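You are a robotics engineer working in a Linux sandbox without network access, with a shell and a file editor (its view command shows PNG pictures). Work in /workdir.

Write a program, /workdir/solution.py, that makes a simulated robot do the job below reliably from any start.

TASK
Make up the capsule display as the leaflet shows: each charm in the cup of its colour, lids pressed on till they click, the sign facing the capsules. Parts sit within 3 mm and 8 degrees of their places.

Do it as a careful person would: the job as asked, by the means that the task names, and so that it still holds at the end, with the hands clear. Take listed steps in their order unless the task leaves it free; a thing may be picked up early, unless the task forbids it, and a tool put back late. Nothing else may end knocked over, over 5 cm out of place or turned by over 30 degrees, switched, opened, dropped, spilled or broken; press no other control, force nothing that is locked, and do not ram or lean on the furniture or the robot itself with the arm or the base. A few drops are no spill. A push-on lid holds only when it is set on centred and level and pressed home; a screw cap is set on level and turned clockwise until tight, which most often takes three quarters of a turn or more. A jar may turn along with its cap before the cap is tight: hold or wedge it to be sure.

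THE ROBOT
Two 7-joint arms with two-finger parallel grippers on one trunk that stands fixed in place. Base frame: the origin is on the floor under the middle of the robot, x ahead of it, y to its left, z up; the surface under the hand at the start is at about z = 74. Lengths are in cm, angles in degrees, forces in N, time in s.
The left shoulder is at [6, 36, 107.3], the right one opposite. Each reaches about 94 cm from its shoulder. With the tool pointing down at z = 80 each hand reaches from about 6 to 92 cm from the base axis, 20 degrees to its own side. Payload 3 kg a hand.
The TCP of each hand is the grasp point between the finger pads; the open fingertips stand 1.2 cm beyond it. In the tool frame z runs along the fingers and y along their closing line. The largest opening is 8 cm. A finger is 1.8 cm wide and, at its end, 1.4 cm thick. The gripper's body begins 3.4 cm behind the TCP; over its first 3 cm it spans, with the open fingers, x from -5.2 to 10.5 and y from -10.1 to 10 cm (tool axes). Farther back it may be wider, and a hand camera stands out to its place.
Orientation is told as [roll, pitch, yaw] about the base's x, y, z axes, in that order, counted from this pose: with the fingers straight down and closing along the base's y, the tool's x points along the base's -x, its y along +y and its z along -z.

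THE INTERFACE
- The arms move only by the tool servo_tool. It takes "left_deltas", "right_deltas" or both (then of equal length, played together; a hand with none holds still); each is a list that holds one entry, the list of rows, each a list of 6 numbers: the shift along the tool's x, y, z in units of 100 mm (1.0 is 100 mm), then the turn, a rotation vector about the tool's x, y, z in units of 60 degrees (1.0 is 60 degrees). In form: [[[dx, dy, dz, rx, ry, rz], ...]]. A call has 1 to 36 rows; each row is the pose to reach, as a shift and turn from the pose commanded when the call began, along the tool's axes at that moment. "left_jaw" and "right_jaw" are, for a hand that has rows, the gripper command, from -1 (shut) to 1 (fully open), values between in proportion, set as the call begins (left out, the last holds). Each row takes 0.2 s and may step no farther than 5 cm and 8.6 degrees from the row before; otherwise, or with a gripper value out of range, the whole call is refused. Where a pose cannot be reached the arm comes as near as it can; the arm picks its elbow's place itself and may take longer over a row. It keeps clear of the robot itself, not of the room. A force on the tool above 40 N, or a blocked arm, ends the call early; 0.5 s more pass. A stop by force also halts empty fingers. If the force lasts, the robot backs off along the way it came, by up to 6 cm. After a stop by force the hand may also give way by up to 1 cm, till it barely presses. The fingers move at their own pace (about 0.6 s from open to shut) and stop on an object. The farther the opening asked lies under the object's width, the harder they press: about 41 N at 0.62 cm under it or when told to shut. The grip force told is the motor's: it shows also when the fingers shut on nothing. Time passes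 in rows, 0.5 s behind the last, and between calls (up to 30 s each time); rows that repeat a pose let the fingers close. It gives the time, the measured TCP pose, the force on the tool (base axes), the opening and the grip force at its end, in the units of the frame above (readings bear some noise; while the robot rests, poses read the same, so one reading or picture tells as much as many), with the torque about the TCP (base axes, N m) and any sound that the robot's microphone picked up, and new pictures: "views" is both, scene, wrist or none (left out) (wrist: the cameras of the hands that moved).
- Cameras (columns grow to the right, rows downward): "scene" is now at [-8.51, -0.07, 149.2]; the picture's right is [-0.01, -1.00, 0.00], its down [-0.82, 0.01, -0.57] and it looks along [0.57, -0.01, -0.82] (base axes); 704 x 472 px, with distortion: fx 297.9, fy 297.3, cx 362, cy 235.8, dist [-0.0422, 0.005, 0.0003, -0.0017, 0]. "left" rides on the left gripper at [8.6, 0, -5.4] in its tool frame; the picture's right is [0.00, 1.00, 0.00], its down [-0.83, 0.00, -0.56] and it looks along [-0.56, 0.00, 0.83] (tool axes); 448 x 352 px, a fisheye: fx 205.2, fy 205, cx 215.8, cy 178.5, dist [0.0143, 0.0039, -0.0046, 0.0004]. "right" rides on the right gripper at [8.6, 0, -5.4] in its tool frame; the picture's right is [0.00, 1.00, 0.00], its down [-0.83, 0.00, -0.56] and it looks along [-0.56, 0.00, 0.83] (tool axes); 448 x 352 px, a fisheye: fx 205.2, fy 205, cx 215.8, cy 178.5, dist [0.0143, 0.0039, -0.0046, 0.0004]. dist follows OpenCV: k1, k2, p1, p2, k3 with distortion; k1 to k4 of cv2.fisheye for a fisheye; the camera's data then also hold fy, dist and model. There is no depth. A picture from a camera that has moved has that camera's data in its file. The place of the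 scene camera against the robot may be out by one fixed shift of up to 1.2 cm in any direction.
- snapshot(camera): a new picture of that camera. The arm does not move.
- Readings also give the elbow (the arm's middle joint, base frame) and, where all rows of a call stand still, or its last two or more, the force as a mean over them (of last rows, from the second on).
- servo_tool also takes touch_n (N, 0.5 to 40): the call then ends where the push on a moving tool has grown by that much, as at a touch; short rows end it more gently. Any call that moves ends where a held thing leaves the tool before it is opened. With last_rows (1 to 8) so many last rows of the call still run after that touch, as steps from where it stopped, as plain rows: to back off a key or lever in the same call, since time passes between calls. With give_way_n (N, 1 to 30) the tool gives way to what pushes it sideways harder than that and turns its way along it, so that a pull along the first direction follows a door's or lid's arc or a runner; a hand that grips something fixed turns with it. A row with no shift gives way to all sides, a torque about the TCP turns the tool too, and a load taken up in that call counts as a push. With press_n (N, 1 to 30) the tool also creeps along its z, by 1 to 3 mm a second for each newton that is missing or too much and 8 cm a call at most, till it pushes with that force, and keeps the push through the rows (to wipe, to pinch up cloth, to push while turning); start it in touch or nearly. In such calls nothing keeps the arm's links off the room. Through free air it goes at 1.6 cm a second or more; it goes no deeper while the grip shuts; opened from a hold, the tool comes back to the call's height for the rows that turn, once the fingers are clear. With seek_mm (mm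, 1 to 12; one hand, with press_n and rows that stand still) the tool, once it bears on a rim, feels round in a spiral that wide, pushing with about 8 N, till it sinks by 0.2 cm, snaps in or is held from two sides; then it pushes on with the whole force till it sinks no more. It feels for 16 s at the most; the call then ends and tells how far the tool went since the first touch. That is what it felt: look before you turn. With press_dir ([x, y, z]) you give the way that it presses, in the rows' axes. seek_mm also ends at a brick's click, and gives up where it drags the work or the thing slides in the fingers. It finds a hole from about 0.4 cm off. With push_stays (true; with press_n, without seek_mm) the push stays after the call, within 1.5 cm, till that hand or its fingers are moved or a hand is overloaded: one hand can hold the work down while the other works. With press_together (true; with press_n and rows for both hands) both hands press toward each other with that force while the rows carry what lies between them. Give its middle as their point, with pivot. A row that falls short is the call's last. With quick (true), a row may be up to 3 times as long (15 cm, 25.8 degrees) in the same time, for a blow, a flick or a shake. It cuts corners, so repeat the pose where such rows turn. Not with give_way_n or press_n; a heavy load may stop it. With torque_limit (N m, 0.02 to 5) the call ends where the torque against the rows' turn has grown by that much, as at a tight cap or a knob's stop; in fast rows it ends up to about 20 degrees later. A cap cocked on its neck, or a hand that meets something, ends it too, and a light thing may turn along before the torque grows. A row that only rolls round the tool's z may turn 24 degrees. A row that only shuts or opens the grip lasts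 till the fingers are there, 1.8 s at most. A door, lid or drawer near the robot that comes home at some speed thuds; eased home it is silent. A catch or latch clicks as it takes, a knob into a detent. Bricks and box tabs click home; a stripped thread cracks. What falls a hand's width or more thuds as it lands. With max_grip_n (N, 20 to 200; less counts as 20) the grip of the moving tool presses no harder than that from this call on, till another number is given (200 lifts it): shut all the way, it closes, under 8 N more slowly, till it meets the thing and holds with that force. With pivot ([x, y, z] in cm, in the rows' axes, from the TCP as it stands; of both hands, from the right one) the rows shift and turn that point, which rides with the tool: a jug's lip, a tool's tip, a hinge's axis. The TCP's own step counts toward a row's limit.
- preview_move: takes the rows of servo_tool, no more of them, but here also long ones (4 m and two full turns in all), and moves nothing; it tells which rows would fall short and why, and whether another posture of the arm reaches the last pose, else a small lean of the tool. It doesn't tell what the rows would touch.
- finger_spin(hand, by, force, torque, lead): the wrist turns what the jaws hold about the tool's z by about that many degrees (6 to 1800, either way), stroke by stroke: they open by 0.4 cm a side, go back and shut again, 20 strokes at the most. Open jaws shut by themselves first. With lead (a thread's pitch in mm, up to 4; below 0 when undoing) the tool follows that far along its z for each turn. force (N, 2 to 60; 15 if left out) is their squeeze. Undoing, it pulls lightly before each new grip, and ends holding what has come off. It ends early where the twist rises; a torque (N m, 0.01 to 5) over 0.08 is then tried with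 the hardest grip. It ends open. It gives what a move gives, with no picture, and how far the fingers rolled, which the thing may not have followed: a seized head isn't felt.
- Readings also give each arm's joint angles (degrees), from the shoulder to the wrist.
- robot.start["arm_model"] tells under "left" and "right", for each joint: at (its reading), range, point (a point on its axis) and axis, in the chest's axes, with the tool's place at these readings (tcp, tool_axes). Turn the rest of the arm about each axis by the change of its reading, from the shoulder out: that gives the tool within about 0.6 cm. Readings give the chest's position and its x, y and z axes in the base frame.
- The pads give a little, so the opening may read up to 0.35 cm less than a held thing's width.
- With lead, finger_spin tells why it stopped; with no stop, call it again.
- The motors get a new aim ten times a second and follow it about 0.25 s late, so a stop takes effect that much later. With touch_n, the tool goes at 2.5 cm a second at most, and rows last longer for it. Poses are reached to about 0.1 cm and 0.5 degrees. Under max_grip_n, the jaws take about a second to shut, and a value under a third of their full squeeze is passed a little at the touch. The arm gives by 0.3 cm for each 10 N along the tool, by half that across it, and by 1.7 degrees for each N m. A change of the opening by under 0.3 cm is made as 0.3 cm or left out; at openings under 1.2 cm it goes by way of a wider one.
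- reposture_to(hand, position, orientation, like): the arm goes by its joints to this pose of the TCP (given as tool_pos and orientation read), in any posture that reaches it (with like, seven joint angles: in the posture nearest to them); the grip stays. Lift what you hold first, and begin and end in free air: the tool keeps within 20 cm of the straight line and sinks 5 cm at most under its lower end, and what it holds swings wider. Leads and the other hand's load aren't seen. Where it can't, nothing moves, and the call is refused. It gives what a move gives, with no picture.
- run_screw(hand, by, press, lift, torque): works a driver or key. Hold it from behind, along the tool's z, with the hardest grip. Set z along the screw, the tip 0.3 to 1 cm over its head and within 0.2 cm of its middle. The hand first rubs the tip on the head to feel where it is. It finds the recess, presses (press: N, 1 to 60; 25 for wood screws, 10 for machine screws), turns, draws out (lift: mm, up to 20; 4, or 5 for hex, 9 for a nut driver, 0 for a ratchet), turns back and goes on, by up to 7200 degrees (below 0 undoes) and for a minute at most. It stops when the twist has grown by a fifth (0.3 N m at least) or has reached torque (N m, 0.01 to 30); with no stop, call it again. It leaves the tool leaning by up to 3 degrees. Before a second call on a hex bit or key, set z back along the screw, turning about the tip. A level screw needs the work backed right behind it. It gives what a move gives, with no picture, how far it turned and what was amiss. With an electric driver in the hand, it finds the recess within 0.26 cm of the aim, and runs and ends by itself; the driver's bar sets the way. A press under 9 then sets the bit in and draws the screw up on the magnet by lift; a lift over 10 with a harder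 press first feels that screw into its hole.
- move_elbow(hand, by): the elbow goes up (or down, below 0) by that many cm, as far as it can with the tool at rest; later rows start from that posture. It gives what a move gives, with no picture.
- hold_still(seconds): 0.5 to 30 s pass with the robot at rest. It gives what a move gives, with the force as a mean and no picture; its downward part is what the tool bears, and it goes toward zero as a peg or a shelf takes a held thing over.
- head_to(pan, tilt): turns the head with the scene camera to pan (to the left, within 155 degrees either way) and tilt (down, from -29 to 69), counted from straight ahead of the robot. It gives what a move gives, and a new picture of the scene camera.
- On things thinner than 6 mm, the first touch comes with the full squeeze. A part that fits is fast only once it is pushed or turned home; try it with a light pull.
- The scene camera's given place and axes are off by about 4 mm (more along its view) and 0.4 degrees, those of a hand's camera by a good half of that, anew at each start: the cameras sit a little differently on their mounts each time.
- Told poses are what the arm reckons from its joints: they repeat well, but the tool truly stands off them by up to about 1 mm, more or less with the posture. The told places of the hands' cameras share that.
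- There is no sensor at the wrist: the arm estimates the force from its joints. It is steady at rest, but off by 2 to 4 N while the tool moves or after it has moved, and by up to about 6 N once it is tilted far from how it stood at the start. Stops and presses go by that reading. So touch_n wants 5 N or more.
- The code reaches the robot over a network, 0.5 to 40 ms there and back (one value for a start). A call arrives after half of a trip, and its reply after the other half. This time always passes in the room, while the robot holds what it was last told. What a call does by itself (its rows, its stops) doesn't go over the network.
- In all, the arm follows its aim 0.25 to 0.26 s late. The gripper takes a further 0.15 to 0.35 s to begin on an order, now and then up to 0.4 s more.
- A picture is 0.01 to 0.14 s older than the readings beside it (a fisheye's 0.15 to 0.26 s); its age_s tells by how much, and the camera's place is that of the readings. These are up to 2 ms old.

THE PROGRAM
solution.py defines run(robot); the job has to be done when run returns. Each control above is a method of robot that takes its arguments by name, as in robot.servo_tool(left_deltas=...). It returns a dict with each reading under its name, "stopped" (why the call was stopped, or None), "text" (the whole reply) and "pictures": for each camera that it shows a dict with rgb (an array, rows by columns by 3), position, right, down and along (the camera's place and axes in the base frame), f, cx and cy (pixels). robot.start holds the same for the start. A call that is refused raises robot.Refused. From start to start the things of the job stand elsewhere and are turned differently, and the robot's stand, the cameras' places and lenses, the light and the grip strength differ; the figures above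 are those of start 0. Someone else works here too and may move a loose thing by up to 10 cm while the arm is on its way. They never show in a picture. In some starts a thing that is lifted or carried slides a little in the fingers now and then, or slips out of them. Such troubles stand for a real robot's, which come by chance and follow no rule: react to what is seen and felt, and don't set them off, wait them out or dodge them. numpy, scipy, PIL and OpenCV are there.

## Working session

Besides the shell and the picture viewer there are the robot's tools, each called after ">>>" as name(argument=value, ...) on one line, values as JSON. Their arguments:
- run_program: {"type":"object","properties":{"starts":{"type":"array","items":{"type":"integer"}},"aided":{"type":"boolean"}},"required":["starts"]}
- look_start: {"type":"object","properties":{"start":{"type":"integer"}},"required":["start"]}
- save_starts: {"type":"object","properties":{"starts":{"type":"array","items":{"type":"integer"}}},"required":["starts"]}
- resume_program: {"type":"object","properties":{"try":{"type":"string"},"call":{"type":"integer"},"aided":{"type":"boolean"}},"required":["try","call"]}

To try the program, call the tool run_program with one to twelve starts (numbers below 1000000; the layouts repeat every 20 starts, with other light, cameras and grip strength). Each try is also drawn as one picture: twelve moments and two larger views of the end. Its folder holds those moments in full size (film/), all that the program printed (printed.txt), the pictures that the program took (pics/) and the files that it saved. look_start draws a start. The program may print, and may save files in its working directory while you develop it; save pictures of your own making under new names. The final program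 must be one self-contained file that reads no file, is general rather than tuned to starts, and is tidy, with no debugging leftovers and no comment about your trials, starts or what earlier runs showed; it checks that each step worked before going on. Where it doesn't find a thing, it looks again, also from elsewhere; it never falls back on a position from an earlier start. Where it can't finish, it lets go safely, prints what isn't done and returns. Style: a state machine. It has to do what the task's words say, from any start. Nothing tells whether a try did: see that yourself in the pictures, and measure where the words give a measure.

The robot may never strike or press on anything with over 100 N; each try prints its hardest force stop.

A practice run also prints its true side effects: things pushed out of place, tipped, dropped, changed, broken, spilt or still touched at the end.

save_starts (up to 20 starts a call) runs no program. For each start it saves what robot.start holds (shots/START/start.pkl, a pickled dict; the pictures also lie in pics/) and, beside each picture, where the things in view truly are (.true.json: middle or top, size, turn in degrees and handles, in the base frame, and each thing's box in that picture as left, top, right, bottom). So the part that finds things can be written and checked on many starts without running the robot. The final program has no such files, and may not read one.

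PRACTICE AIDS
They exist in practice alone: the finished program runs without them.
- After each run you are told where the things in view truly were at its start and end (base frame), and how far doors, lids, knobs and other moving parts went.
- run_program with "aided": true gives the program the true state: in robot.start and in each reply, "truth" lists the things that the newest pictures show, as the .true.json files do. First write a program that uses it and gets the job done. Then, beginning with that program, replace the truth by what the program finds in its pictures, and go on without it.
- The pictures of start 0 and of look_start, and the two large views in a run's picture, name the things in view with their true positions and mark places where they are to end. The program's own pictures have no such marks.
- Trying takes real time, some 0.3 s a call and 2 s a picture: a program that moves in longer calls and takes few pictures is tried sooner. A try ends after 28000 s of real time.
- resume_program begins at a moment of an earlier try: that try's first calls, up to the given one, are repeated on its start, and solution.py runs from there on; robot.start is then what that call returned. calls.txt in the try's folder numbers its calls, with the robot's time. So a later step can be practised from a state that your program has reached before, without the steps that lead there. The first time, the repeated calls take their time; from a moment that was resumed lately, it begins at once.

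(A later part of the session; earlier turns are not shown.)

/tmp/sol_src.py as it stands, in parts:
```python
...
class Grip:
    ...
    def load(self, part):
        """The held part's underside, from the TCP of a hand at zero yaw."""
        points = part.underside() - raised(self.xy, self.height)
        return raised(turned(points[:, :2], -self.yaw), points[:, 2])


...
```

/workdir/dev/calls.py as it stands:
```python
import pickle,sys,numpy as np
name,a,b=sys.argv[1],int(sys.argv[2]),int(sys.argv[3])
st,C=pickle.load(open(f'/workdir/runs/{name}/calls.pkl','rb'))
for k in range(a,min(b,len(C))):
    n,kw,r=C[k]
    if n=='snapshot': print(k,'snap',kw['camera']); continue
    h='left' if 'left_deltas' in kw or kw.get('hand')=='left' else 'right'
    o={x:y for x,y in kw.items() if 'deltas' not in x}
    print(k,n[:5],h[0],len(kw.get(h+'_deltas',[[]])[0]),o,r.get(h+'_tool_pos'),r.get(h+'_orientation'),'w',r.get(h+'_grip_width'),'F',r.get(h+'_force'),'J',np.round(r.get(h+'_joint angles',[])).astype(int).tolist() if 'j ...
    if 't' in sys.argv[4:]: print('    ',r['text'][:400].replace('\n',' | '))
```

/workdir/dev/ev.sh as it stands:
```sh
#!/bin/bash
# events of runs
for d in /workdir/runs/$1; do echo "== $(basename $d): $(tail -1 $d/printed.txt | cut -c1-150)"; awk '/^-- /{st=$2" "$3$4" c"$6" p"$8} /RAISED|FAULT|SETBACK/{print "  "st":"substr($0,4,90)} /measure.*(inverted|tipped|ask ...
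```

```bash
cd /workdir && grep -n "" runs/033_start7304/debug.txt | sed -n '/yellow/,$p' | grep -E "lid|charm in|nudge|press|audit|SETBACK|RAISED" | cut -c1-220 | head -100; cat runs/033_start7304/printed.txt | head -20
```

```text
51:    SETBACK 1 locate
107:    charm in [ 0.09 -0.02] [0.11 0.31] 1.36 0.84 upright
108:-- nudge_charm ('charm', 'pink') call 139 pic 42 t 264.0
109:    nudge -90.04 1 0.03 [0.2, 0.7, 1.9]
112:    charm in [0.1  0.01] [-0.01  0.03] 0.31 1.0 upright
131:    charm in [ 0.08 -0.05] [-0.01 -0.04] -0.23 0.83 upright
141:    SETBACK 1 locate
150:    SETBACK 2 locate
159:    SETBACK 3 locate
168:    SETBACK 4 locate
177:    SETBACK 5 locate
186:    SETBACK 6 locate
195:    SETBACK 7 locate
204:    SETBACK 8 locate
213:    SETBACK 9 locate
222:    SETBACK 10 locate
231:    SETBACK 11 locate
240:    SETBACK 12 locate
249:    SETBACK 13 locate
263:    SETBACK 14 locate
281:    charm in [ 0.06 -0.04] [0.   0.02] -0.36 0.87 upright
300:    charm in [ 0.06 -0.04] [-0.17  0.17] 0.75 0.83 upright
301:-- nudge_charm ('charm', 'green') call 369 pic 104 t 652.4
302:    nudge -180.37 -1 0.04 [0.5, 0.7, 3.1]
305:    charm in [0.07 0.02] [-0.05  0.02] 1.66 0.77 upright
307:-- locate ('lid', 'pink') call 377 pic 105 t 677.4
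308:    measure lid [33.5  -6.04 74.    0.    0.    0.  ] upright
309:-- plan ('lid', 'pink') call 379 pic 106 t 683.0
311:-- approach ('lid', 'pink') call 379 pic 106 t 683.0
312:    measure lid [33.57 -6.01 74.    0.    0.    0.  ] upright
314:-- take ('lid', 'pink') call 383 pic 108 t 689.1
316:-- carry ('lid', 'pink') call 388 pic 109 t 697.0
318:-- line_up ('lid', 'pink') call 389 pic 109 t 702.2
320:-- set_lid ('lid', 'pink') call 391 pic 110 t 703.2
322:-- check_lid ('lid', 'pink') call 396 pic 110 t 710.3
324:    lid on False 1.0 [0.09 0.03] [ 0.07 -0.05] 0.07 0.12
325:-- press_lid ('lid', 'pink') call 398 pic 111 t 712.9
326:    lid touched [ 0.05 -0.03  0.05] [-1.0, 0.4, 2.4] 0.0
327:-- check_lid ('lid', 'pink') call 403 pic 111 t 723.1
329:    lid on True 0.98 [0.09 0.03] [ 0.07 -0.04] 0.06 0.12
330:-- choose ('lid', 'pink') call 405 pic 112 t 726.5
331:-- locate ('lid', 'yellow') call 407 pic 112 t 733.0
332:    measure lid [ 34.8  -18.49  74.     0.     0.     0.  ] upright
333:-- plan ('lid', 'yellow') call 409 pic 113 t 739.4
335:-- approach ('lid', 'yellow') call 409 pic 113 t 739.4
336:    measure lid [ 34.76 -18.53  74.     0.     0.     0.  ] upright
338:-- take ('lid', 'yellow') call 414 pic 115 t 752.9
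340:-- carry ('lid', 'yellow') call 419 pic 116 t 760.8
342:-- line_up ('lid', 'yellow') call 420 pic 116 t 766.8
344:-- set_lid ('lid', 'yellow') call 422 pic 117 t 767.8
346:-- check_lid ('lid', 'yellow') call 427 pic 117 t 774.9
348:    lid on False 0.97 [0.08 0.11] [-0.09  0.08] 0.14 0.15
349:-- press_lid ('lid', 'yellow') call 429 pic 118 t 777.5
350:    lid touched [0.01 0.08 0.03] [-0.3, -1.1, 0.0] 0.0
351:-- check_lid ('lid', 'yellow') call 434 pic 118 t 787.9
353:    lid on True 0.98 [0.09 0.13] [ 0.25 -0.01] 0.22 0.31
354:-- nudge_capsule ('lid', 'yellow') call 436 pic 119 t 790.7
355:    lid touched [0.04 0.03 0.04] [-0.3, -1.2, 0.9] 0.0
356:-- check_lid ('lid', 'yellow') call 442 pic 119 t 804.0
358:    lid on True 0.83 [-0.12  0.01] [ 0.15 -0.03] 0.21 0.09
359:-- choose ('lid', 'yellow') call 444 pic 120 t 806.8
360:-- locate ('lid', 'blue') call 445 pic 120 t 812.8
361:    measure lid [ 35.26 -28.59  74.     0.     0.     0.  ] upright
362:-- plan ('lid', 'blue') call 447 pic 121 t 820.0
364:-- approach ('lid', 'blue') call 447 pic 121 t 820.0
365:    measure lid [ 35.27 -28.56  74.     0.     0.     0.  ] upright
367:-- take ('lid', 'blue') call 451 pic 123 t 825.5
369:-- carry ('lid', 'blue') call 456 pic 124 t 833.0
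371:-- line_up ('lid', 'blue') call 457 pic 124 t 839.4
373:-- set_lid ('lid', 'blue') call 459 pic 125 t 840.4
375:-- check_lid ('lid', 'blue') call 464 pic 125 t 847.5
377:    lid on False 1.0 [ 0.05 -0.05] [ 0.02 -0.02] 0.01 0.06
378:-- press_lid ('lid', 'blue') call 466 pic 126 t 850.1
379:    lid touched [0.05 0.02 0.05] [-0.2, 2.0, 1.4] 0.0
380:-- check_lid ('lid', 'blue') call 471 pic 126 t 860.4
382:    lid on True 1.0 [ 0.07 -0.06] [ 0.04 -0.03] 0.01 0.09
383:-- choose ('lid', 'blue') call 473 pic 127 t 863.6
384:-- locate ('lid', 'green') call 475 pic 127 t 871.0
385:    measure lid [ 55.52 -34.79  74.     0.     0.     0.  ] upright
386:-- plan ('lid', 'green') call 477 pic 128 t 874.8
388:-- approach ('lid', 'green') call 477 pic 128 t 874.8
389:    measure lid [ 55.46 -34.81  74.     0.     0.     0.  ] upright
391:-- take ('lid', 'green') call 481 pic 130 t 880.2
393:-- carry ('lid', 'green') call 486 pic 131 t 888.0
395:-- line_up ('lid', 'green') call 487 pic 131 t 894.6
397:-- set_lid ('lid', 'green') call 489 pic 132 t 895.5
399:-- check_lid ('lid', 'green') call 494 pic 132 t 902.6
401:    lid on False 1.0 [0.01 0.02] [ 0.17 -0.02] 0.17 0.17
402:-- press_lid ('lid', 'green') call 496 pic 133 t 905.2
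403:    lid touched [0.05 0.05 0.03] [0.7, -0.5, 0.4] 0.0
404:-- check_lid ('lid', 'green') call 501 pic 133 t 915.6
406:    lid on True 1.0 [0.01 0.04] [0.19 0.01] 0.18 0.19
407:-- nudge_capsule ('lid', 'green') call 503 pic 134 t 918.6
408:    lid touched [0.01 0.05 0.03] [-0.2, -0.5, 0.4] 0.0
409:-- check_lid ('lid', 'green') call 509 pic 134 t 931.3
411:    lid on True 1.0 [-0.07  0.03] [ 0.16 -0.  ] 0.2 0.13
412:-- choose ('lid', 'green') call 511 pic 135 t 934.1
441:-- audit ('lid', 'pink') call 544 pic 146 t 983.6
443:    audit pink [0.08 0.08] [ 0.01 -0.05] [0.09 0.03] 88.86
444:-- audit ('lid', 'yellow') call 546 pic 147 t 986.0
The display is made up.
```

```bash
cd /workdir && cat dev/t_seq.py dev/t_cov2.py dev/mk_cov.py dev/t_off.py dev/e_end.py; cat dev/rec.py
```

```text
import pickle,numpy as np,glob,sys
log=pickle.load(open(f'/workdir/runs/{sys.argv[1]}/log.pkl','rb')); last=None
for k,l in enumerate(log):
    t=[t for t in l['truth'] or [] if sys.argv[2] in t['name']]
    if t and (t[0]['centre'],t[0]['yaw'])!=last or (t and k>int(sys.argv[3])): last=t[0]['centre'],t[0]['yaw']; print(k,l['call'],l['tag'],*last)
from ds import *
np.set_printoptions(precision=2,suppress=True,linewidth=200)
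S.DBG=lambda *a:None
D=pickle.load(open('cov.pkl','rb')); OFF=dict(pink=-0.09,yellow=0.12,blue=0,green=0.05)
V=[]
for n,c,l,m,t,cup,b in D:
    v=mkview(l).remount(m); cp=S.fit([v],S.NECKS[c],S.standing(cup['centre'],S.WELL_Z),(0,1),(5,3,2))[0]; V.append((v,cp))
def trial(label,mix,yaw,only=None):
    R={}
    S.MIXES['pip']=mix; F=S.FACES['blue']; F.marks[1]=F.marks[1][:2]+('pip',)
    for (n,c,l,m,t,cup,b),(v,cp) in zip(D,V):
        if only and c!=only: continue
        seat=S.standing(cp,S.SEAT_Z['charm'],b['yaw'])
        pose=S.best_pose(v,S.FACES[c],seat,seat[5]+np.array(yaw),0.6)
        clear=v.without_glare(S.raised(seat[:2]+S.circle(1.3,16),S.CUP_TOP-0.6))
        p=S.fit([clear],S.FACES[c],pose,(0,1,5) if len(yaw)>1 else (0,1),(4,2))[0]
        true=np.array(t['centre'][:2])-S.turned((0,OFF[c]),t['yaw'])-cup['centre'][:2]
        e=S.turned(p[:2]-cp[:2]-true,-b['yaw'])
        R.setdefault(c,[]).append((*e,S.wrap(p[5]-t['yaw']),S.wrap(t['yaw']-b['yaw'])))
        if np.linalg.norm(e)>0.17 or abs(R[c][-1][2])>5: print('   ',n,c,np.array(R[c][-1]))
    for c,r in R.items(): r=np.array(r); print(label,c,len(r),'mean',r.mean(0),'std',r.std(0),'max',np.abs(r).max(0))
trial('a',(1,0,-1.3),[0.],'blue'); trial('b',(1,0,-1.0),[0.],'blue'); trial('c',(1,0,-1.15),[0,-6.,6])
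from ds import *
W=dict(pink='heart',yellow='star',blue='dice',green='bear'); D=[]; U=[]
for f in sorted(glob.glob('/workdir/runs/0[23]*/log.pkl')):
    name=f.split('/')[-2]; log=pickle.load(open(f,'rb')); M=mounts(name)
    for k,l in enumerate(log):
        if l['cam']=='scene' or not l['truth'] or l['cam'] not in M: continue
        if l['tag'].startswith('check_lid'):
            c=l['tag'].split("'")[3]; t=[t for t in l['truth'] if t['name'].startswith(W[c]+' charm')]
            if not t: continue
            t=t[0]; cup=[u for u in l['truth'] if u['name']=='capsule cup' and np.linalg.norm(np.subtract(u['centre'],t['centre'])[:2])<1.2]
            lid=[u for u in l['truth'] if u['name']=='capsule lid' and np.linalg.norm(np.subtract(u['centre'],t['centre'])[:2])<1.2 and u['tilt']<4]
            b=[u for u in l['truth'] if 'block' in u['name']]
            if cup and lid and b: D.append((f'{name}:{k}',c,{a:l[a] for a in('cam','pic','state')},M[l['cam']],t,cup[0],b[0]))
        if re.match(r"(locate|approach) \('cup'",l['tag']):
            c=l['tag'].split("'")[3]
            for t in l['truth']:
                if t['name']=='capsule cup' and t['foot_top_z'][0]<74.1 and np.linalg.norm(np.array(t['centre'][:2])-l['pic']['position'][:2])<4: U.append((f'{name}:{k}',c,{a:l[a] for a in('cam','pic','state')},M[l['cam']],t))
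pickle.dump(D,open('cov.pkl','wb')); pickle.dump(U,open('cups.pkl','wb')); print(len(D),len(U))
import re,glob,sys,numpy as np
np.set_printoptions(precision=2,suppress=True,linewidth=200)
A=lambda s:np.array(s.split(),float); rows=[]
for f in sorted(sum([glob.glob(f'/workdir/runs/{p}/debug.txt') for p in sys.argv[1:]],[])):
    st={}; col=None
    for l in open(f):
        m=re.match(r"-- \w+ \('\w+', '(\w+)'",l)
        if m: col=m[1]
        m=re.search(r"charm in \[(.*?)\] \[(.*?)\]",l)
        if m: c=A(m[1]); st[col]=[(c,-A(m[2])-c/2)]
        m=re.search(r"lid on (\w+) \S+ \[(.*?)\] \[(.*?)\]",l)
        if m and col in st:
            c=A(m[2]); st[col].append((c,A(m[3])-c/2))
            if len(st[col])==2: rows.append([col,st[col],f.split('/')[-2]])
n=np.linalg.norm; P=[50,75,90,95,100]
def show(label,x): print(label.ljust(26),len(x),np.percentile(x,P))
for k,w in enumerate(('charm in','lid set','clicked')):
    R=[r[1][k] for r in rows if len(r[1])>k]
    show(w+' |r|',[n(r) for c,r in R]); show(w+' |c|',[n(c) for c,r in R]); show(w+' |r+c|',[n(c+r) for c,r in R])
for col in ('pink','yellow','blue','green'): show('set dr '+col,[n(r[1][1][1]-r[1][0][1]) for r in rows if r[0]==col])
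show('set dc',[n(r[1][1][0]-r[1][0][0]) for r in rows])
show('press dr',[n(r[1][2][1]-r[1][1][1]) for r in rows if len(r[1])>2]); show('press dc',[n(r[1][2][0]-r[1][1][0]) for r in rows if len(r[1])>2])
print('mean c',np.mean([r[1][-1][0] for r in rows],0),'mean dr',np.mean([r[1][1][1]-r[1][0][1] for r in rows],0))
D=np.array([[*(r[1][1][1]-r[1][0][1]),*(r[1][1][0]-r[1][0][0]),*r[1][0][0]] for r in rows]); print(np.corrcoef(D.T)[:2])


# ---- experiment: measure all capsules again at the end
class Job(Job):
    def finish(self):
        if all(s in self.bench.placed for s in STEPS):
            for c in COLOURS:
                self.step=('lid',c); DBG('--','audit',self.step)
                self.use(self.best_arm(self.bench.seat('lid',c)[:2])); view=self.look_into(); seat=self.bench.seat('charm',c)
                cup,q=fit([view],NECKS[c],self.bench.seat('cup',c),(0,1),(5,3,2)); charm=covered_charm(view,c,seat)[:2]
                DBG('audit',c,cup[:2]-seat[:2],charm-cup[:2],self.cup_offsets[c],view.pos[2])
        super().finish()


# ---- dev only: record calls
import pickle as _pickle, time as _time
class Recorder:
    def __init__(s, robot):
        s._r=robot; s.start=robot.start; s.Refused=robot.Refused; s.log=[]; s.calls=[]; s.tag=''; s.state=dict(robot.start); s.truth=robot.start.get('truth')
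    def __getattr__(s,name):
        f=getattr(s._r,name)
        def call(**kw):
            rep=f(**kw)
            s.state.update(rep); s.truth=rep.get('truth',s.truth)
            s.calls.append((name,kw,rep))
            for cam,pic in rep.get('pictures',{}).items():
                s.log.append(dict(tag=s.tag,cam=cam,pic=pic,call=len(s.calls),truth=rep.get('truth'),state={k:v for k,v in s.state.items() if k not in('pictures','arm_model','truth')}))
            return rep
        return call
    def save(s):
        _pickle.dump(s.log,open('log.pkl','wb'))
        _pickle.dump((s.start,[(n,k,{a:b for a,b in r.items() if a!='pictures'}) for n,k,r in s.calls]),open('calls.pkl','wb'))
def truth_prisms(T,skip=None):
    P=[]
    for t in T:
        if t is skip: continue
        xy=np.array(t['centre'][:2]); top=t['foot_top_z'][1]; n=t['name']
        if 'block' in n: P.append(Prism(xy,top,t['yaw'],BLOCK_HALF))
        elif n=='capsule sign': P+= [Prism(xy,top,t['yaw'],SIGN_HALF),Prism(xy,TABLE_Z+REST_H,t['yaw'],REST_HALF)]
        elif n=='leaflet': P.append(Prism(xy,top,t['yaw'],(21,9.65),rise=LEAFLET_RISE))
        elif 'cup' in n or 'lid' in n: P.append(Prism(xy,top,radius=2.4))
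        elif 'charm' in n: P.append(Prism(xy,top,radius=1.4))
    return P
```

```bash
cd /workdir && sed -n 131,282p runs/033_start7304/debug.txt | cut -c1-200; python dev/t_seq.py 033_start7304 dice 999
```

```text
    charm in [ 0.08 -0.05] [-0.01 -0.04] -0.23 0.83 upright
-- choose ('charm', 'yellow') call 167 pic 49 t 314.8
-- locate ('charm', 'blue') call 168 pic 49 t 321.1
    measure charm [ 51.94 -16.51  74.     0.     0.   208.39] upright
-- plan ('charm', 'blue') call 170 pic 50 t 325.7
    move upright right Grip(yaw=150, xy=(0, 0), height=1.75, width=2.4, force=20.0, penalty=0.55, pitch=-15, play=1.1) -1.61 -0.28 58.39 2.0 [ 32.     5.5   74.     0.     0.   268.39]
-- approach ('charm', 'blue') call 170 pic 50 t 325.7
    measure charm [ 51.95 -16.48  74.     0.     0.   208.14] upright
    still there [-0.03  0.02  0.    0.    0.    0.  ] 0.63
-- take ('charm', 'blue') call 174 pic 52 t 330.9
    SETBACK 1 locate
-- locate ('charm', 'blue') call 179 pic 52 t 339.8
    measure charm [ 51.97 -16.49  74.     0.     0.   206.94] upright
-- plan ('charm', 'blue') call 181 pic 53 t 342.2
    move upright right Grip(yaw=90, xy=(0, 0), height=2.1, width=1.7, force=20.0, penalty=0.0, pitch=0.0, play=1.5) -63.06 -0.75 0.03 1.75 None
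-- approach ('charm', 'blue') call 181 pic 53 t 342.2
    measure charm [ 52.   -16.47  74.     0.     0.   209.05] upright
    still there [-0.05  0.02  0.    0.    0.    0.  ] 0.58
-- take ('charm', 'blue') call 185 pic 55 t 349.3
    SETBACK 2 locate
-- locate ('charm', 'blue') call 190 pic 55 t 357.4
    measure charm [ 51.95 -16.5   74.     0.     0.   207.66] upright
-- plan ('charm', 'blue') call 192 pic 56 t 359.7
    move upright right Grip(yaw=90, xy=(0, 0), height=2.1, width=1.7, force=20.0, penalty=0.0, pitch=0.0, play=1.5) -62.34 -0.77 0.03 1.75 None
-- approach ('charm', 'blue') call 192 pic 56 t 359.7
    measure charm [ 51.99 -16.53  74.     0.     0.   209.39] upright
    still there [0.02 0.03 0.   0.   0.   0.  ] 0.69
-- take ('charm', 'blue') call 196 pic 58 t 365.0
    SETBACK 3 locate
-- locate ('charm', 'blue') call 201 pic 58 t 372.8
    measure charm [ 52.   -16.49  74.     0.     0.   208.62] upright
-- plan ('charm', 'blue') call 203 pic 59 t 375.0
    move upright right Grip(yaw=150, xy=(0, 0), height=1.75, width=2.4, force=20.0, penalty=0.55, pitch=-15, play=1.1) -1.38 -0.3 58.62 2.0 [ 32.     5.5   74.     0.     0.   268.62]
-- approach ('charm', 'blue') call 203 pic 59 t 375.0
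    measure charm [ 51.95 -16.47  74.     0.     0.   209.18] upright
    still there [-0.04 -0.04  0.    0.    0.    0.  ] 0.56
-- take ('charm', 'blue') call 207 pic 61 t 381.8
    SETBACK 4 locate
-- locate ('charm', 'blue') call 212 pic 61 t 390.8
    measure charm [ 51.95 -16.49  74.     0.     0.   206.11] upright
-- plan ('charm', 'blue') call 214 pic 62 t 393.2
    move upright right Grip(yaw=140, xy=(0, 0), height=1.75, width=2.4, force=20.0, penalty=0.3, pitch=0, play=1.1) -13.89 -0.49 46.11 2.0 [ 32.     5.5   74.     0.     0.   266.11]
-- approach ('charm', 'blue') call 214 pic 62 t 393.2
    measure charm [ 51.94 -16.51  74.     0.     0.   208.64] upright
    still there [-0.03  0.01  0.    0.    0.    0.  ] 0.58
-- take ('charm', 'blue') call 218 pic 64 t 398.5
    SETBACK 5 locate
-- locate ('charm', 'blue') call 223 pic 64 t 405.8
    measure charm [ 51.99 -16.49  74.     0.     0.   206.91] upright
-- plan ('charm', 'blue') call 225 pic 65 t 408.1
    move upright right Grip(yaw=90, xy=(0, 0), height=2.1, width=1.7, force=20.0, penalty=0.0, pitch=0.0, play=1.5) -63.09 -0.74 0.03 1.75 None
-- approach ('charm', 'blue') call 225 pic 65 t 408.1
    measure charm [ 52.   -16.51  74.     0.     0.   209.1 ] upright
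    still there [-0.04  0.02  0.    0.    0.    0.  ] 0.56
-- take ('charm', 'blue') call 229 pic 67 t 414.8
    SETBACK 6 locate
-- locate ('charm', 'blue') call 234 pic 67 t 422.7
    measure charm [ 51.96 -16.49  74.     0.     0.   209.04] upright
-- plan ('charm', 'blue') call 236 pic 68 t 424.9
    move upright right Grip(yaw=150, xy=(0, 0), height=1.75, width=2.4, force=20.0, penalty=0.55, pitch=-15, play=1.1) -0.96 -0.29 59.04 2.0 [ 32.     5.5   74.     0.     0.   269.04]
-- approach ('charm', 'blue') call 236 pic 68 t 424.9
    measure charm [ 51.96 -16.5   74.     0.     0.   209.5 ] upright
    still there [-0.03  0.05  0.    0.    0.    0.  ] 0.63
-- take ('charm', 'blue') call 240 pic 70 t 432.1
    SETBACK 7 locate
-- locate ('charm', 'blue') call 245 pic 70 t 441.3
    measure charm [ 51.95 -16.49  74.     0.     0.   207.22] upright
-- plan ('charm', 'blue') call 247 pic 71 t 443.7
    move upright right Grip(yaw=90, xy=(0, 0), height=2.1, width=1.7, force=20.0, penalty=0.0, pitch=0.0, play=1.5) -62.78 -0.75 0.03 1.75 None
-- approach ('charm', 'blue') call 247 pic 71 t 443.7
    measure charm [ 51.99 -16.5   74.     0.     0.   208.91] upright
    still there [-0.02 -0.01  0.    0.    0.    0.  ] 0.62
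-- take ('charm', 'blue') call 251 pic 73 t 451.2
    SETBACK 8 locate
-- locate ('charm', 'blue') call 256 pic 73 t 459.2
    measure charm [ 51.99 -16.52  74.     0.     0.   209.06] upright
-- plan ('charm', 'blue') call 258 pic 74 t 461.4
    move upright right Grip(yaw=150, xy=(0, 0), height=1.75, width=2.4, force=20.0, penalty=0.55, pitch=-15, play=1.1) -0.94 -0.32 59.06 2.0 [ 32.     5.5   74.     0.     0.   269.06]
-- approach ('charm', 'blue') call 258 pic 74 t 461.4
    measure charm [ 51.95 -16.48  74.     0.     0.   208.51] upright
    still there [-0.03  0.03  0.    0.    0.    0.  ] 0.62
-- take ('charm', 'blue') call 262 pic 76 t 468.2
    SETBACK 9 locate
-- locate ('charm', 'blue') call 267 pic 76 t 477.1
    measure charm [ 51.96 -16.48  74.     0.     0.   205.59] upright
-- plan ('charm', 'blue') call 269 pic 77 t 479.5
    move upright right Grip(yaw=140, xy=(0, 0), height=1.75, width=2.4, force=20.0, penalty=0.3, pitch=0, play=1.1) -14.41 -0.5 45.59 2.0 [ 32.     5.5   74.     0.     0.   265.59]
-- approach ('charm', 'blue') call 269 pic 77 t 479.5
    measure charm [ 51.97 -16.5   74.     0.     0.   208.31] upright
    still there [-0.04  0.01  0.    0.    0.    0.  ] 0.54
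-- take ('charm', 'blue') call 273 pic 79 t 485.0
    SETBACK 10 locate
-- locate ('charm', 'blue') call 278 pic 79 t 494.1
    measure charm [ 51.98 -16.5   74.     0.     0.   567.63] upright
-- plan ('charm', 'blue') call 280 pic 80 t 496.4
    move upright right Grip(yaw=150, xy=(0, 0), height=1.75, width=2.4, force=20.0, penalty=0.55, pitch=-15, play=1.1) -2.37 -0.3 57.63 2.0 [ 32.     5.5   74.     0.     0.   627.63]
-- approach ('charm', 'blue') call 280 pic 80 t 496.4
    measure charm [ 51.96 -16.48  74.     0.     0.   209.18] upright
    still there [-0.05 -0.01  0.    0.    0.    0.  ] 0.65
-- take ('charm', 'blue') call 284 pic 82 t 502.0
    SETBACK 11 locate
-- locate ('charm', 'blue') call 289 pic 82 t 511.2
    measure charm [ 51.97 -16.5   74.     0.     0.   206.98] upright
-- plan ('charm', 'blue') call 291 pic 83 t 513.6
    move upright right Grip(yaw=90, xy=(0, 0), height=2.1, width=1.7, force=20.0, penalty=0.0, pitch=0.0, play=1.5) -63.02 -0.75 0.03 1.75 None
-- approach ('charm', 'blue') call 291 pic 83 t 513.6
    measure charm [ 51.98 -16.49  74.     0.     0.   568.04] upright
    still there [-0.02  0.03  0.    0.    0.    0.  ] 0.58
-- take ('charm', 'blue') call 295 pic 85 t 520.6
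    SETBACK 12 locate
-- locate ('charm', 'blue') call 300 pic 85 t 528.4
    measure charm [ 51.99 -16.52  74.     0.     0.   567.87] upright
-- plan ('charm', 'blue') call 302 pic 86 t 530.6
    move upright right Grip(yaw=150, xy=(0, 0), height=1.75, width=2.4, force=20.0, penalty=0.55, pitch=-15, play=1.1) -2.13 -0.28 57.87 2.0 [ 32.     5.5   74.     0.     0.   627.87]
-- approach ('charm', 'blue') call 302 pic 86 t 530.6
    measure charm [ 51.94 -16.57  74.     0.     0.   209.14] upright
    still there [-0.05  0.02  0.    0.    0.    0.  ] 0.63
-- take ('charm', 'blue') call 306 pic 88 t 537.5
    SETBACK 13 locate
-- locate ('charm', 'blue') call 311 pic 88 t 546.5
    measure charm [ 51.95 -16.5   74.     0.     0.   564.63] upright
-- plan ('charm', 'blue') call 313 pic 89 t 548.9
    move upright right Grip(yaw=230, xy=(0, 0), height=1.75, width=2.4, force=20.0, penalty=0.6, pitch=18, play=1.1) 74.63 -0.14 134.63 2.0 [ 32.     5.5   74.     0.     0.   624.63]
-- approach ('charm', 'blue') call 313 pic 89 t 548.9
    measure charm [ 51.9  -16.52  74.     0.     0.   209.16] upright
    still there [ 0.04 -0.02  0.    0.    0.    0.  ] 0.56
-- take ('charm', 'blue') call 317 pic 91 t 555.9
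    gripped [0.04 0.05 0.02] 2.3 18.7
-- carry ('charm', 'blue') call 322 pic 92 t 565.0
    carried 76.65 2.3
-- set_down ('charm', 'blue') call 323 pic 92 t 572.2
    set down [0.   0.12 0.09]
    SETBACK 14 locate
-- locate ('charm', 'blue') call 326 pic 92 t 576.7
    measure charm [ 32.1    5.58  74.     0.     0.   265.7 ] upright
-- plan ('charm', 'blue') call 328 pic 93 t 579.1
    move upright right Grip(yaw=180, xy=(0, 0), height=2.1, width=1.7, force=20.0, penalty=0.0, pitch=0.0, play=1.5) 85.7 2.0 90.03 2.0 None
-- approach ('charm', 'blue') call 328 pic 93 t 579.1
    measure charm [ 32.06   5.58  74.     0.     0.   266.41] upright
    still there [-0.04 -0.02  0.    0.    0.    0.  ] 0.71
-- take ('charm', 'blue') call 332 pic 95 t 584.7
    gripped [-0.01 -0.01 -0.01] 1.63 18.7
-- carry ('charm', 'blue') call 337 pic 96 t 593.0
    carried 81.1 1.63
-- line_up ('charm', 'blue') call 338 pic 96 t 597.2
    block [ 0.05  0.03  0.    0.    0.   -0.15] 1.0
-- drop_charm ('charm', 'blue') call 340 pic 97 t 598.2
    down [ 0.01 -0.06  1.43] False [-0.1, -1.4, 0.2]
-- check_charm ('charm', 'blue') call 345 pic 97 t 605.5
    block [-0.01 -0.01  0.    0.    0.    0.02] 1.0
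    charm in [ 0.06 -0.04] [0.   0.02] -0.36 0.87 upright
-- choose ('charm', 'blue') call 347 pic 98 t 608.3
0 3 survey None [51.9, -16.5, 74.8] -151.0
91 322 take ('charm', 'blue') [52.0, -16.5, 74.9] -151.0
92 328 locate ('charm', 'blue') [32.0, 5.6, 74.8] -95.0
95 337 take ('charm', 'blue') [32.1, 5.6, 74.9] -95.0
96 339 line_up ('charm', 'blue') [47.7, -2.5, 79.8] -91.0
97 347 check_charm ('charm', 'blue') [47.8, -2.4, 76.6] -91.0
144 541 leave_sign ('sign', 'teal') [47.8, -2.7, 76.6] -91.0
```

```bash
cd /workdir && dev/ev.sh '033*' | cut -c1-200 | head -80; grep -h "audit " runs/033*/debug.txt | grep -v '^--' | cut -c1-120
```

```text
== 033_start202: The display is made up.
  carry (cup,blue) c80 p25: RAISED stopped in row 13 (right hand): the held thing left the tool; the commanded pose i
  recover (cup,blue) c81 p25: SETBACK 2 search
  search (cup,blue) c82 p25: SETBACK 3 locate
  approach (cup,green) c110 p33: measure cup [42.08 34.65 74.    0.    0.    0.  ] None
  approach (cup,green) c110 p33: SETBACK 1 locate
  search (cup,green) c112 p34: SETBACK 2 locate
== 033_start203: The display is made up.
  set_down (cup,green) c102 p31: SETBACK 1 locate
== 033_start205: The display is made up.
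  approach (cup,pink) c26 p10: SETBACK 1 locate
  locate (lid,green) c363 p90: measure lid [27.8   3.35 74.    0.    0.    0.  ] None
  locate (lid,green) c363 p90: SETBACK 1 locate
== 033_start207: The display is made up.
  line_up (lid,green) c340 p87: SETBACK 1 find_block
== 033_start208: The display is made up.
  set_down (charm,green) c201 p57: SETBACK 1 locate
  approach (lid,green) c366 p95: SETBACK 1 locate
== 033_start214: The display is made up.
  approach (charm,blue) c164 p48: SETBACK 1 locate
== 033_start216: The display is made up.
  set_down (charm,blue) c184 p51: SETBACK 1 locate
== 033_start2655: The display is made up.
  search (cup,green) c87 p27: SETBACK 1 locate
  check_lid (lid,yellow) c274 p77: SETBACK 1 search
  search (lid,yellow) c276 p78: SETBACK 2 locate
  locate (lid,yellow) c278 p79: measure lid [49.36 15.06 77.84  0.    0.    0.  ] askew
  approach (lid,yellow) c280 p80: measure lid [49.31 15.1  77.35  0.    0.    0.  ] askew
  set_down (lid,yellow) c290 p83: SETBACK 3 locate
  check_lid (lid,yellow) c312 p88: SETBACK 4 search
  search (lid,yellow) c314 p89: SETBACK 5 locate
  locate (lid,yellow) c316 p90: measure lid [49.21 15.04 77.67  0.    0.    0.  ] askew
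  approach (lid,yellow) c318 p91: measure lid [49.15 15.08 77.31  0.    0.    0.  ] askew
  set_down (lid,yellow) c328 p94: SETBACK 6 locate
  check_lid (lid,yellow) c350 p99: SETBACK 7 search
  search (lid,yellow) c352 p100: SETBACK 8 locate
  locate (lid,yellow) c354 p101: measure lid [49.2  15.11 77.75  0.    0.    0.  ] askew
  approach (lid,yellow) c356 p102: measure lid [49.15 15.14 77.31  0.    0.    0.  ] askew
  carry (lid,yellow) c365 p105: RAISED stopped in row 15 (left hand): the held thing left the tool; the commanded pose is
  recover (lid,yellow) c366 p105: SETBACK 10 search
  search (lid,yellow) c367 p105: SETBACK 11 locate
  regrip_sign (sign,teal) c575 p156: SETBACK 1 line_up
== 033_start6097: The display is made up.
  approach (cup,green) c89 p28: SETBACK 1 locate
  set_down (charm,green) c213 p61: SETBACK 1 locate
== 033_start7304: The display is made up.
  approach (cup,blue) c67 p22: SETBACK 1 locate
  take (charm,blue) c174 p52: SETBACK 1 locate
  take (charm,blue) c185 p55: SETBACK 2 locate
  take (charm,blue) c196 p58: SETBACK 3 locate
  take (charm,blue) c207 p61: SETBACK 4 locate
  take (charm,blue) c218 p64: SETBACK 5 locate
  take (charm,blue) c229 p67: SETBACK 6 locate
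  take (charm,blue) c240 p70: SETBACK 7 locate
  take (charm,blue) c251 p73: SETBACK 8 locate
  take (charm,blue) c262 p76: SETBACK 9 locate
  take (charm,blue) c273 p79: SETBACK 10 locate
  take (charm,blue) c284 p82: SETBACK 11 locate
  take (charm,blue) c295 p85: SETBACK 12 locate
  take (charm,blue) c306 p88: SETBACK 13 locate
  set_down (charm,blue) c323 p92: SETBACK 14 locate
== 033_start9451: The display is made up.
  take (cup,yellow) c50 p18: SETBACK 1 locate
  locate (cup,yellow) c56 p18: measure cup [35.43  5.41 74.    0.    0.    0.  ] None
  locate (cup,yellow) c56 p18: SETBACK 2 locate
  set_down (charm,green) c239 p65: SETBACK 1 locate
== 033_start9610: The display is made up.
  set_down (charm,pink) c124 p37: SETBACK 1 locate
  set_down (charm,blue) c198 p55: SETBACK 1 locate
    audit pink [0.02 0.01] [0.1  0.08] [0.02 0.01] 88.93
    audit yellow [0.09 0.  ] [0.02 0.03] [0.06 0.04] 88.94
    audit blue [ 0.02 -0.05] [ 0.08 -0.13] [0.02 0.03] 88.89
    audit green [-0.01 -0.12] [-0.02  0.11] [-0.01 -0.14] 87.96
    audit pink [0.09 0.01] [-0.03 -0.06] [0.08 0.01] 88.22
    audit yellow [-0.01 -0.04] [0.03 0.07] [ 0.  -0.1] 88.24
    audit blue [ 0.13 -0.07] [-0.06 -0.  ] [ 0.13 -0.07] 88.23
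    audit green [-0.05 -0.03] [0.09 0.13] [-0.04 -0.03] 88.16
    audit pink [0.06 0.04] [0.05 0.  ] [0.05 0.01] 88.28
    audit yellow [-0.01  0.04] [ 0.09 -0.14] [-0.03  0.06] 88.3
    audit blue [0.02 0.07] [ 0.08 -0.12] [0.   0.09] 88.31
    audit green [0.07 0.02] [0.07 0.07] [0.05 0.01] 88.34
    audit pink [ 0.04 -0.01] [ 0.05 -0.03] [ 0.03 -0.06] 88.93
    audit yellow [0.03 0.05] [0.09 0.06] [0.04 0.04] 88.87
    audit blue [-0.01  0.07] [ 0.05 -0.03] [-0.02  0.05] 88.92
    audit green [0.08 0.07] [0.   0.01] [0.08 0.06] 88.98
    audit pink [0.05 0.03] [-0.03 -0.05] [ 0.08 -0.05] 88.72
    audit yellow [ 0.03 -0.05] [ 0.03 -0.01] [ 0.05 -0.04] 88.71
    audit blue [0.08 0.1 ] [0.05 0.02] [0.07 0.04] 88.72
    audit green [0.   0.08] [0.08 0.01] [-0.    0.03] 88.68
    audit pink [-0.02 -0.04] [ 0.08 -0.04] [-0.01 -0.04] 88.91
    audit yellow [ 0.03 -0.05] [0.1  0.01] [ 0.05 -0.04] 88.84
    audit blue [ 0.1  -0.04] [ 0.02 -0.01] [ 0.11 -0.04] 88.89
    audit green [-0.02 -0.11] [0.18 0.17] [-0.01 -0.08] 88.95
    audit pink [-0.04  0.08] [ 0.05 -0.06] [-0.01  0.1 ] 88.77
    audit yellow [ 0.11 -0.05] [-0.11  0.06] [ 0.03 -0.06] 88.78
    audit blue [0.02 0.01] [-0.    0.04] [ 0.04 -0.02] 88.03
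    audit green [-0.08  0.05] [-0.02 -0.01] [-0.08  0.02] 88.08
    audit pink [-0.   -0.01] [0.05 0.06] [ 0.04 -0.05] 88.05
    audit yellow [-0.09 -0.03] [-0.03  0.07] [-0.07 -0.15] 88.04
    audit blue [-0.01  0.04] [ 0.1  -0.02] [-0.03 -0.07] 88.1
    audit green [-0.06 -0.02] [0.2  0.14] [-0.08 -0.04] 88.06
    audit pink [-0.1   0.11] [ 0.17 -0.1 ] [-0.04  0.02] 88.78
    audit yellow [0.09 0.01] [0.03 0.08] [ 0.07 -0.02] 88.9
    audit blue [ 0.1  -0.06] [-0.06  0.04] [ 0.1  -0.06] 88.87
    audit green [ 0.03 -0.07] [0.05 0.02] [ 0.   -0.06] 88.96
    audit pink [0.08 0.08] [ 0.01 -0.05] [0.09 0.03] 88.86
    audit yellow [-0.1   0.02] [-0.09 -0.03] [-0.12  0.01] 88.83
    audit blue [ 0.08 -0.06] [-0.03  0.03] [ 0.07 -0.06] 88.85
    audit green [-0.09  0.04] [0.22 0.02] [-0.07  0.03] 88.84
    audit pink [ 0.07 -0.01] [ 0.   -0.06] [ 0.07 -0.03] 88.08
    audit yellow [ 0.1  -0.07] [-0.05  0.  ] [ 0.03 -0.05] 88.15
    audit blue [0.07 0.1 ] [ 0.08 -0.16] [0.08 0.08] 88.11
    audit green [-0.1   0.11] [-0.04 -0.01] [-0.09  0.1 ] 87.9
    audit pink [-0.04 -0.04] [0.01 0.02] [ 0.   -0.02] 88.35
    audit yellow [0.02 0.13] [ 0.11 -0.08] [-0.02  0.02] 88.36
    audit blue [0.14 0.14] [-0.01 -0.05] [0.14 0.03] 88.37
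    audit green [ 0.05 -0.02] [-0.14  0.  ] [ 0.02 -0.04] 88.35
```

```bash
cd /workdir && python dev/calls.py 033_start7304 172 192 | cut -c1-330; python - <<'E'
import pickle
log=pickle.load(open('/workdir/runs/033_start7304/log.pkl','rb'))
for t in log[49]['truth']: print(t['name'],t['centre'],t['yaw'],t.get('foot_top_z'),t.get('size'))
E
```

```text
172 servo r 9 {'right_jaw': 1.0} [51.91, -16.49, 85.02] [-0.3, -15.1, -1.5] w 8.0 F [-0.2, 0.4, -0.8] J   
173 snap right
174 servo r 4 {'right_jaw': -0.125} [52.0, -16.5, 85.02] [-0.3, -15.1, -1.5] w 3.49 F [0.2, 0.5, -1.2] J   
175 servo r 3 {} [51.95, -16.47, 77.9] [-0.3, -15.1, -1.4] w 3.49 F [0.0, -1.9, -0.2] J   
176 servo r 6 {'touch_n': 7.0} [52.04, -16.57, 76.1] [-0.3, -15.1, -1.5] w 3.49 F [0.5, -0.8, -0.6] J  stopped in row 6 (right hand): the force on the tool changed by as muc 
177 servo r 5 {'right_jaw': -0.125} [52.04, -16.55, 76.11] [-0.3, -15.1, -1.5] w 3.49 F [0.6, -1.0, -0.7] J   
178 servo r 5 {} [52.02, -16.57, 80.03] [-0.3, -15.1, -1.5] w 3.49 F [0.4, -0.6, -0.4] J   
179 servo r 9 {'right_jaw': 1.0} [59.58, -16.73, 85.61] [-0.3, -0.3, -1.5] w 8.0 F [0.9, 0.0, -0.6] J   
180 snap right
181 servo r 16 {'right_jaw': 1.0} [54.3, -23.86, 80.5] [-0.2, -0.2, -72.7] w 8.0 F [0.8, 0.1, -0.6] J   
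182 snap right
183 servo r 8 {'right_jaw': 1.0} [52.04, -16.55, 80.4] [-0.1, -0.2, -60.9] w 8.0 F [-0.9, 0.2, -1.0] J   
184 snap right
185 servo r 4 {'right_jaw': -0.19999999999999996} [52.04, -16.55, 80.41] [-0.1, -0.2, -60.9] w 3.2 F [-0.8, 0.1, -0.9] J   
186 servo r 1 {} [52.33, -16.49, 78.39] [0.1, -0.9, -60.9] w 3.2 F [0.4, -0.9, 12.8] J   
187 servo r 6 {'touch_n': 7.0} [52.27, -16.51, 78.46] [0.3, -1.2, -60.7] w 3.2 F [-0.5, 0.3, 5.1] J  stopped in row 2 (right hand): the force on the tool changed by as muc 
188 servo r 5 {'right_jaw': -0.19999999999999996} [52.24, -16.51, 78.49] [0.1, -0.8, -60.8] w 3.2 F [-0.3, 0.0, 4.8] J   
189 servo r 5 {} [52.18, -16.61, 82.34] [0.0, -0.5, -60.8] w 3.2 F [-0.8, -0.7, -0.9] J   
190 servo r 8 {'right_jaw': 1.0} [55.62, -23.26, 85.35] [-0.4, 0.8, -60.6] w 8.0 F [0.4, -1.2, 0.3] J   
191 snap right
capsule display block [49.5, 1.0, 75.2] -90.0 [74.0, 76.5] [28.4, 11.2, 2.5]
capsule cup [47.8, 11.2, 76.7] -170.0 [75.4, 78.1] [4.7, 4.7, 2.7]
heart charm [47.7, 11.2, 76.4] -90.0 [75.8, 77.1] [2.4, 2.2, 1.3]
capsule cup [47.8, 4.3, 76.7] -152.0 [75.4, 78.1] [4.7, 4.7, 2.7]
star charm [47.9, 4.4, 76.4] -90.0 [75.8, 77.1] [2.4, 2.3, 1.3]
capsule cup [47.8, -2.5, 76.7] -58.0 [75.4, 78.1] [4.7, 4.7, 2.7]
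dice charm [51.9, -16.5, 74.8] -151.0 [74.0, 75.7] [1.7, 1.7, 1.7]
capsule cup [47.8, -9.2, 76.7] -138.0 [75.4, 78.1] [4.7, 4.7, 2.7]
bear charm [52.5, 21.2, 74.6] 14.0 [74.0, 75.3] [2.0, 2.1, 1.3]
capsule sign [54.6, -24.4, 78.8] -85.0 [74.6, 83.1] [10.0, 0.3, 8.5]
capsule lid [33.5, -6.0, 75.3] -14.0 [74.0, 76.6] [4.8, 4.8, 2.6]
capsule lid [34.8, -18.5, 75.3] -158.0 [74.0, 76.6] [4.8, 4.8, 2.6]
capsule lid [35.2, -28.6, 75.3] -113.0 [74.0, 76.6] [4.8, 4.8, 2.6]
capsule lid [55.4, -34.9, 75.3] -174.0 [74.0, 76.6] [4.8, 4.8, 2.6]
sign rest [54.6, -24.4, 75.1] -85.0 [74.0, 76.2] [8.0, 5.0, 2.2]
leaflet [76.4, -9.1, 87.3] -78.0 [74.0, 100.5] [42.0, 19.3, 26.5]
```

```bash
cd /workdir && cat src/h_grips.py; cat dev/show.py
```

```text
# ---------------------------------------------------------------------------- planning a pick and place
@dataclass(eq=False)
class Grip:
    """A way to hold a part from above: the hand's yaw and the TCP's place in the part's axes."""
    yaw: float
    xy: tuple
    height: float
    width: float
    force: float = 20.0
    penalty: float = 0.0
    pitch: float = 0.0
    play: float = 1.5

    def tcp(self, pose):
        return raised(pose[:2] + turned(self.xy, pose[5]), pose[2] + self.height)

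    def load(self, part):
        """The held part's underside, from the TCP of a hand at zero yaw."""
        points = part.underside() - raised(self.xy, self.height)
        return raised(turned(points[:, :2], -self.yaw), points[:, 2])


def sure_grips(kind, colour):
    """Grips in which a part lies square and at a known place."""
    if kind == "cup":
        return [Grip(yaw, (0, 0), 2.7, 4.7) for yaw in range(0, 360, 10)]
    if kind == "lid":
        return [Grip(yaw, (0, 0), 1.45, 4.7, 30.0) for yaw in range(0, 360, 10)]
    if kind == "sign":
        return [Grip(yaw, (0, 0), SIGN_H - 2.9, 0.3, 60.0, play=2.2) for yaw in (0, 180)]
    if colour == "blue":
        return [Grip(yaw, (0, 0), 2.1, 1.7) for yaw in range(0, 360, 90)]
    if colour == "yellow":
        return [Grip(yaw + flip, turned((0, 0.12), yaw), 1.9, 2.26) for yaw in range(0, 360, 72) for flip in (0, 180)]
    if colour == "pink":
        return [Grip(yaw, (0, -0.09), 1.9, 2.17) for yaw in (0, 180)]
    return [Grip(yaw, (0, 0.1), 1.9, 2.0) for yaw in (90, 270)]


def rough_grips(part):
    """Grips good enough to take a part out of a tight place or to turn it over."""
    width, yaws = 2.4 if part.kind == "charm" else 4.7, range(0, 360, 90 if part.kind == "charm" else 10)
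    if part.lie == "inverted":
        return [Grip(yaw, (0, 0), {"cup": 2.2, "lid": 3.25, "charm": 1.9}[part.kind], width) for yaw in yaws]
    if part.lie == "tipped":
        return [Grip(yaw, (0, 0), 1.75 if part.kind == "charm" else 2.6, width, pitch=-20.0) for yaw in (90, 270)]
    height = {"cup": 2.7, "lid": 1.5, "charm": 1.75}[part.kind]
    grips = [Grip(yaw, (0, 0), height, width, 20.0, 0.3 + abs(pitch) / 60.0, pitch, 1.1)
             for pitch in (0, -15, 18, 36) for yaw in range(0, 360, 10)]
    return grips + sure_grips(part.kind, part.colour) * (part.lie == "upright")


@dataclass
class Stance:
    """One pose of a hand at a part, and how good it is."""
    arm: Arm
    grip: Grip
    yaw: float
    room: float
    merit: float


def stances(arm, pose, grips, prisms, play=None):
    found = []
    for grip in grips:
        tcp = grip.tcp(pose)
        yaws = arm.yaws_like(tcp[:2], pose[5] + grip.yaw)
        wrist = tcp - WRIST * tool_axes(pose[5] + grip.yaw, grip.pitch)[:, 2]
        if yaws and (grip.pitch == 0 or arm.span(wrist[:2]) > CRAMPED - 2.0):
            shape = hand_shape(grip.width + (grip.play if play is None else play), grip.pitch)
            room = float(room_left(prisms, shape, tcp[:2], yaws[0], tcp[2]))
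            merit = -grip.penalty - arm.strain(tcp[:2])
            found += [Stance(arm, grip, yaw, room, merit - abs(yaw) / 900.0) for yaw in yaws]
    return found


@dataclass
class Move:
    pick: Stance
    put: Stance
    spot: np.ndarray = None     # where on the table the part is set down, if it does not go to its place

    @property
    def room(self):
        return min(self.pick.room, self.put.room)

    @property
    def merit(self):
        return self.room + self.pick.merit + self.put.merit - abs(self.put.yaw - self.pick.yaw) / 500.0


def direct_move(bench, arms, part, colour):
    """The best move that takes an upright part straight to its place."""
    seat, grips = bench.seat(part.kind, colour), sure_grips(part.kind, colour)
    prisms = bench.prisms(without=part, but=colour)

    def puts(arm):
        return stances(arm, seat, grips, prisms, play=0.8)

    if part.kind == "charm":
        seat[2] = CUP_TOP + TIP - grips[0].height
        if all(put.room < 0.5 for arm in arms for put in puts(arm)):
            grips += [Grip(yaw, (0, 0), grips[0].height, 2.4, penalty=0.3) for yaw in range(0, 360, 10)]
    moves = []
    for arm in arms:
        pairs = product(stances(arm, part.pose, grips, bench.prisms(without=part)), puts(arm))
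        moves += [Move(pick, put) for pick, put in pairs if part.kind in ("cup", "lid") or pick.grip is put.grip]
    return max(moves, key=lambda move: move.merit, default=None)


def staged_move(bench, arms, part, colour, picks=None):
    """The best move to a free spot of the table; on the way it turns over a part that needs it."""
    prisms, seat = bench.prisms(without=part), bench.seat(part.kind, colour)
    picks = picks or [found for arm in arms for found in stances(arm, part.pose, rough_grips(part), prisms)]
    if not picks:
        return None
    pick = max(picks, key=lambda stance: stance.room + stance.merit)
    arm, grip, near = pick.arm, pick.grip, part.xy
    if part.lie == "inverted":
        arm, near = next(other for other in arms if other is not arm), MEETING[:2]
        grip = replace(grip, height=HAND_GAP + part.height - grip.height)
    elif part.lie == "tipped":
        grip = replace(grip, pitch=45.0, height=1.7)
    spots = grid(np.arange(26, 76, 1.5), np.arange(-50, 50, 1.5), 0)[:, :2]
    spots = spots[bench.on_table(spots) & arm.reaches(spots, 3.0)
                  & np.any([other.reaches(spots, 3.0) for other in arms if other.reaches(seat[:2])], 0)]
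    free = np.min([p.distance(spots) / (8.0 if p.top < TABLE_Z + 3.0 else 13.0) for p in prisms], 0)
    cost = np.linalg.norm(spots - near, axis=1) / 150.0 + arm.strain(spots) / 2.0 - np.minimum(free, 1.0)
    moves = []
    for spot in spots[np.argsort(cost)[:6]]:
        for turn in range(-150, 181, 30):
            pose = standing(spot, TABLE_Z, part.yaw + turn)
            moves += [Move(pick, put, pose) for put in stances(arm, pose, [grip], prisms)]
    return max(moves, default=None, key=lambda move: move.put.room + move.merit
               - (part.kind == "charm") * abs(wrap(move.spot[5] - seat[5])) / 150.0)


def plan_move(bench, arms, part, colour, may_stage):
    direct = direct_move(bench, arms, part, colour) if part.lie == "upright" else None
    if part.kind == "sign" or (direct and direct.room > (0.7 if may_stage else 0.0)):
        return direct
    staged = staged_move(bench, arms, part, colour)
    return direct if direct and (not staged or direct.room > staged.room - 0.3) else staged


def carrying_line(bench, arm, goal, radius):
    """A short way for a load of this radius that leads over the bare table and round other things."""
    start = arm.aim[0][:2]
    corner = np.minimum(start, goal) - 18.0
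    cells = np.indices((np.maximum(start, goal) + 18.0 - corner).astype(int))
    xy, index = corner + cells.reshape(2, -1).T, np.arange(cells[0].size).reshape(cells[0].shape)
    cost = 1.0 + 4.0 * ~bench.on_table(xy) + 50.0 * ~arm.reaches(xy, -1.0) + 3.0 * arm.strain(xy)
    for prism in bench.prisms():
        near = np.interp(prism.distance(xy) - radius, (0.0, 1.0, 3.0), (1.0, 0.5, 0.0))
        cost += near * min(prism.top - TABLE_Z, 8.0) * (1.5 if prism.half == BLOCK_HALF else 4.0)
    pairs = [(index[1:], index[:-1]), (index[:, 1:], index[:, :-1]),
             (index[1:, 1:], index[:-1, :-1]), (index[1:, :-1], index[:-1, 1:])]
    one, other = (np.concatenate([pair[k].ravel() for pair in pairs]) for k in (0, 1))
    weights = (cost[one] + cost[other]) * np.linalg.norm(xy[one] - xy[other], axis=1)
    first, last = (np.linalg.norm(xy - end, axis=1).argmin() for end in (start, goal))
    onward = dijkstra(sparse.csr_matrix((weights, (one, other)), (len(xy),) * 2), False, last, True)[1]
    line = [first]
    while line[-1] != last:
        line.append(onward[line[-1]])
    return [*ndimage.gaussian_filter1d(xy[line], 1.5, axis=0, mode="nearest")[2:-2], goal]
from ds import *
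# usage: show.py scale cols name:k name:k ...
sc,cols=float(sys.argv[1]),int(sys.argv[2]); ims=[];lab=[]; C={}
for a in sys.argv[3:]:
    n,ks=a.split(':')
    if n not in C: C[n]=pickle.load(open(f'/workdir/runs/{n}/log.pkl','rb'))
    for k in ks.split(','):
        l=C[n][int(k)]; ims.append(cv2.resize(l['pic']['rgb'],None,fx=sc,fy=sc,interpolation=cv2.INTER_CUBIC)); lab.append(f"{n[4:]} {k} {l['tag']}")
sheet(ims,cols,'/workdir/v/a.png',lab)
```

```bash
cd /workdir && python dev/t_seq.py 033_start7304 'capsule sign' 999 | head -5; python dev/t_seq.py 033_start7304 'sign rest' 999 | head; grep -A8 "locate ('charm', 'blue')" runs/031_start7304/debug.txt 2>/dev/null | head -30; ls runs/031_start7304; cd dev && python show.py 1 3 033_start7304:0,50,52,55,61,91
```

```text
0 3 survey None [54.6, -24.4, 78.8] -85.0
55 192 locate ('charm', 'blue') [54.6, -24.5, 78.8] -85.0
58 203 locate ('charm', 'blue') [54.6, -24.6, 78.8] -85.0
67 236 locate ('charm', 'blue') [54.8, -24.8, 78.8] -85.0
73 258 locate ('charm', 'blue') [54.8, -24.9, 78.8] -85.0
2 7 calibrate None [54.6, -24.4, 75.1] -85.0
137 520 take ('sign', 'teal') [54.8, -24.4, 75.1] -86.0
calls.txt
film
film.png
pics
printed.txt
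solution.py
```

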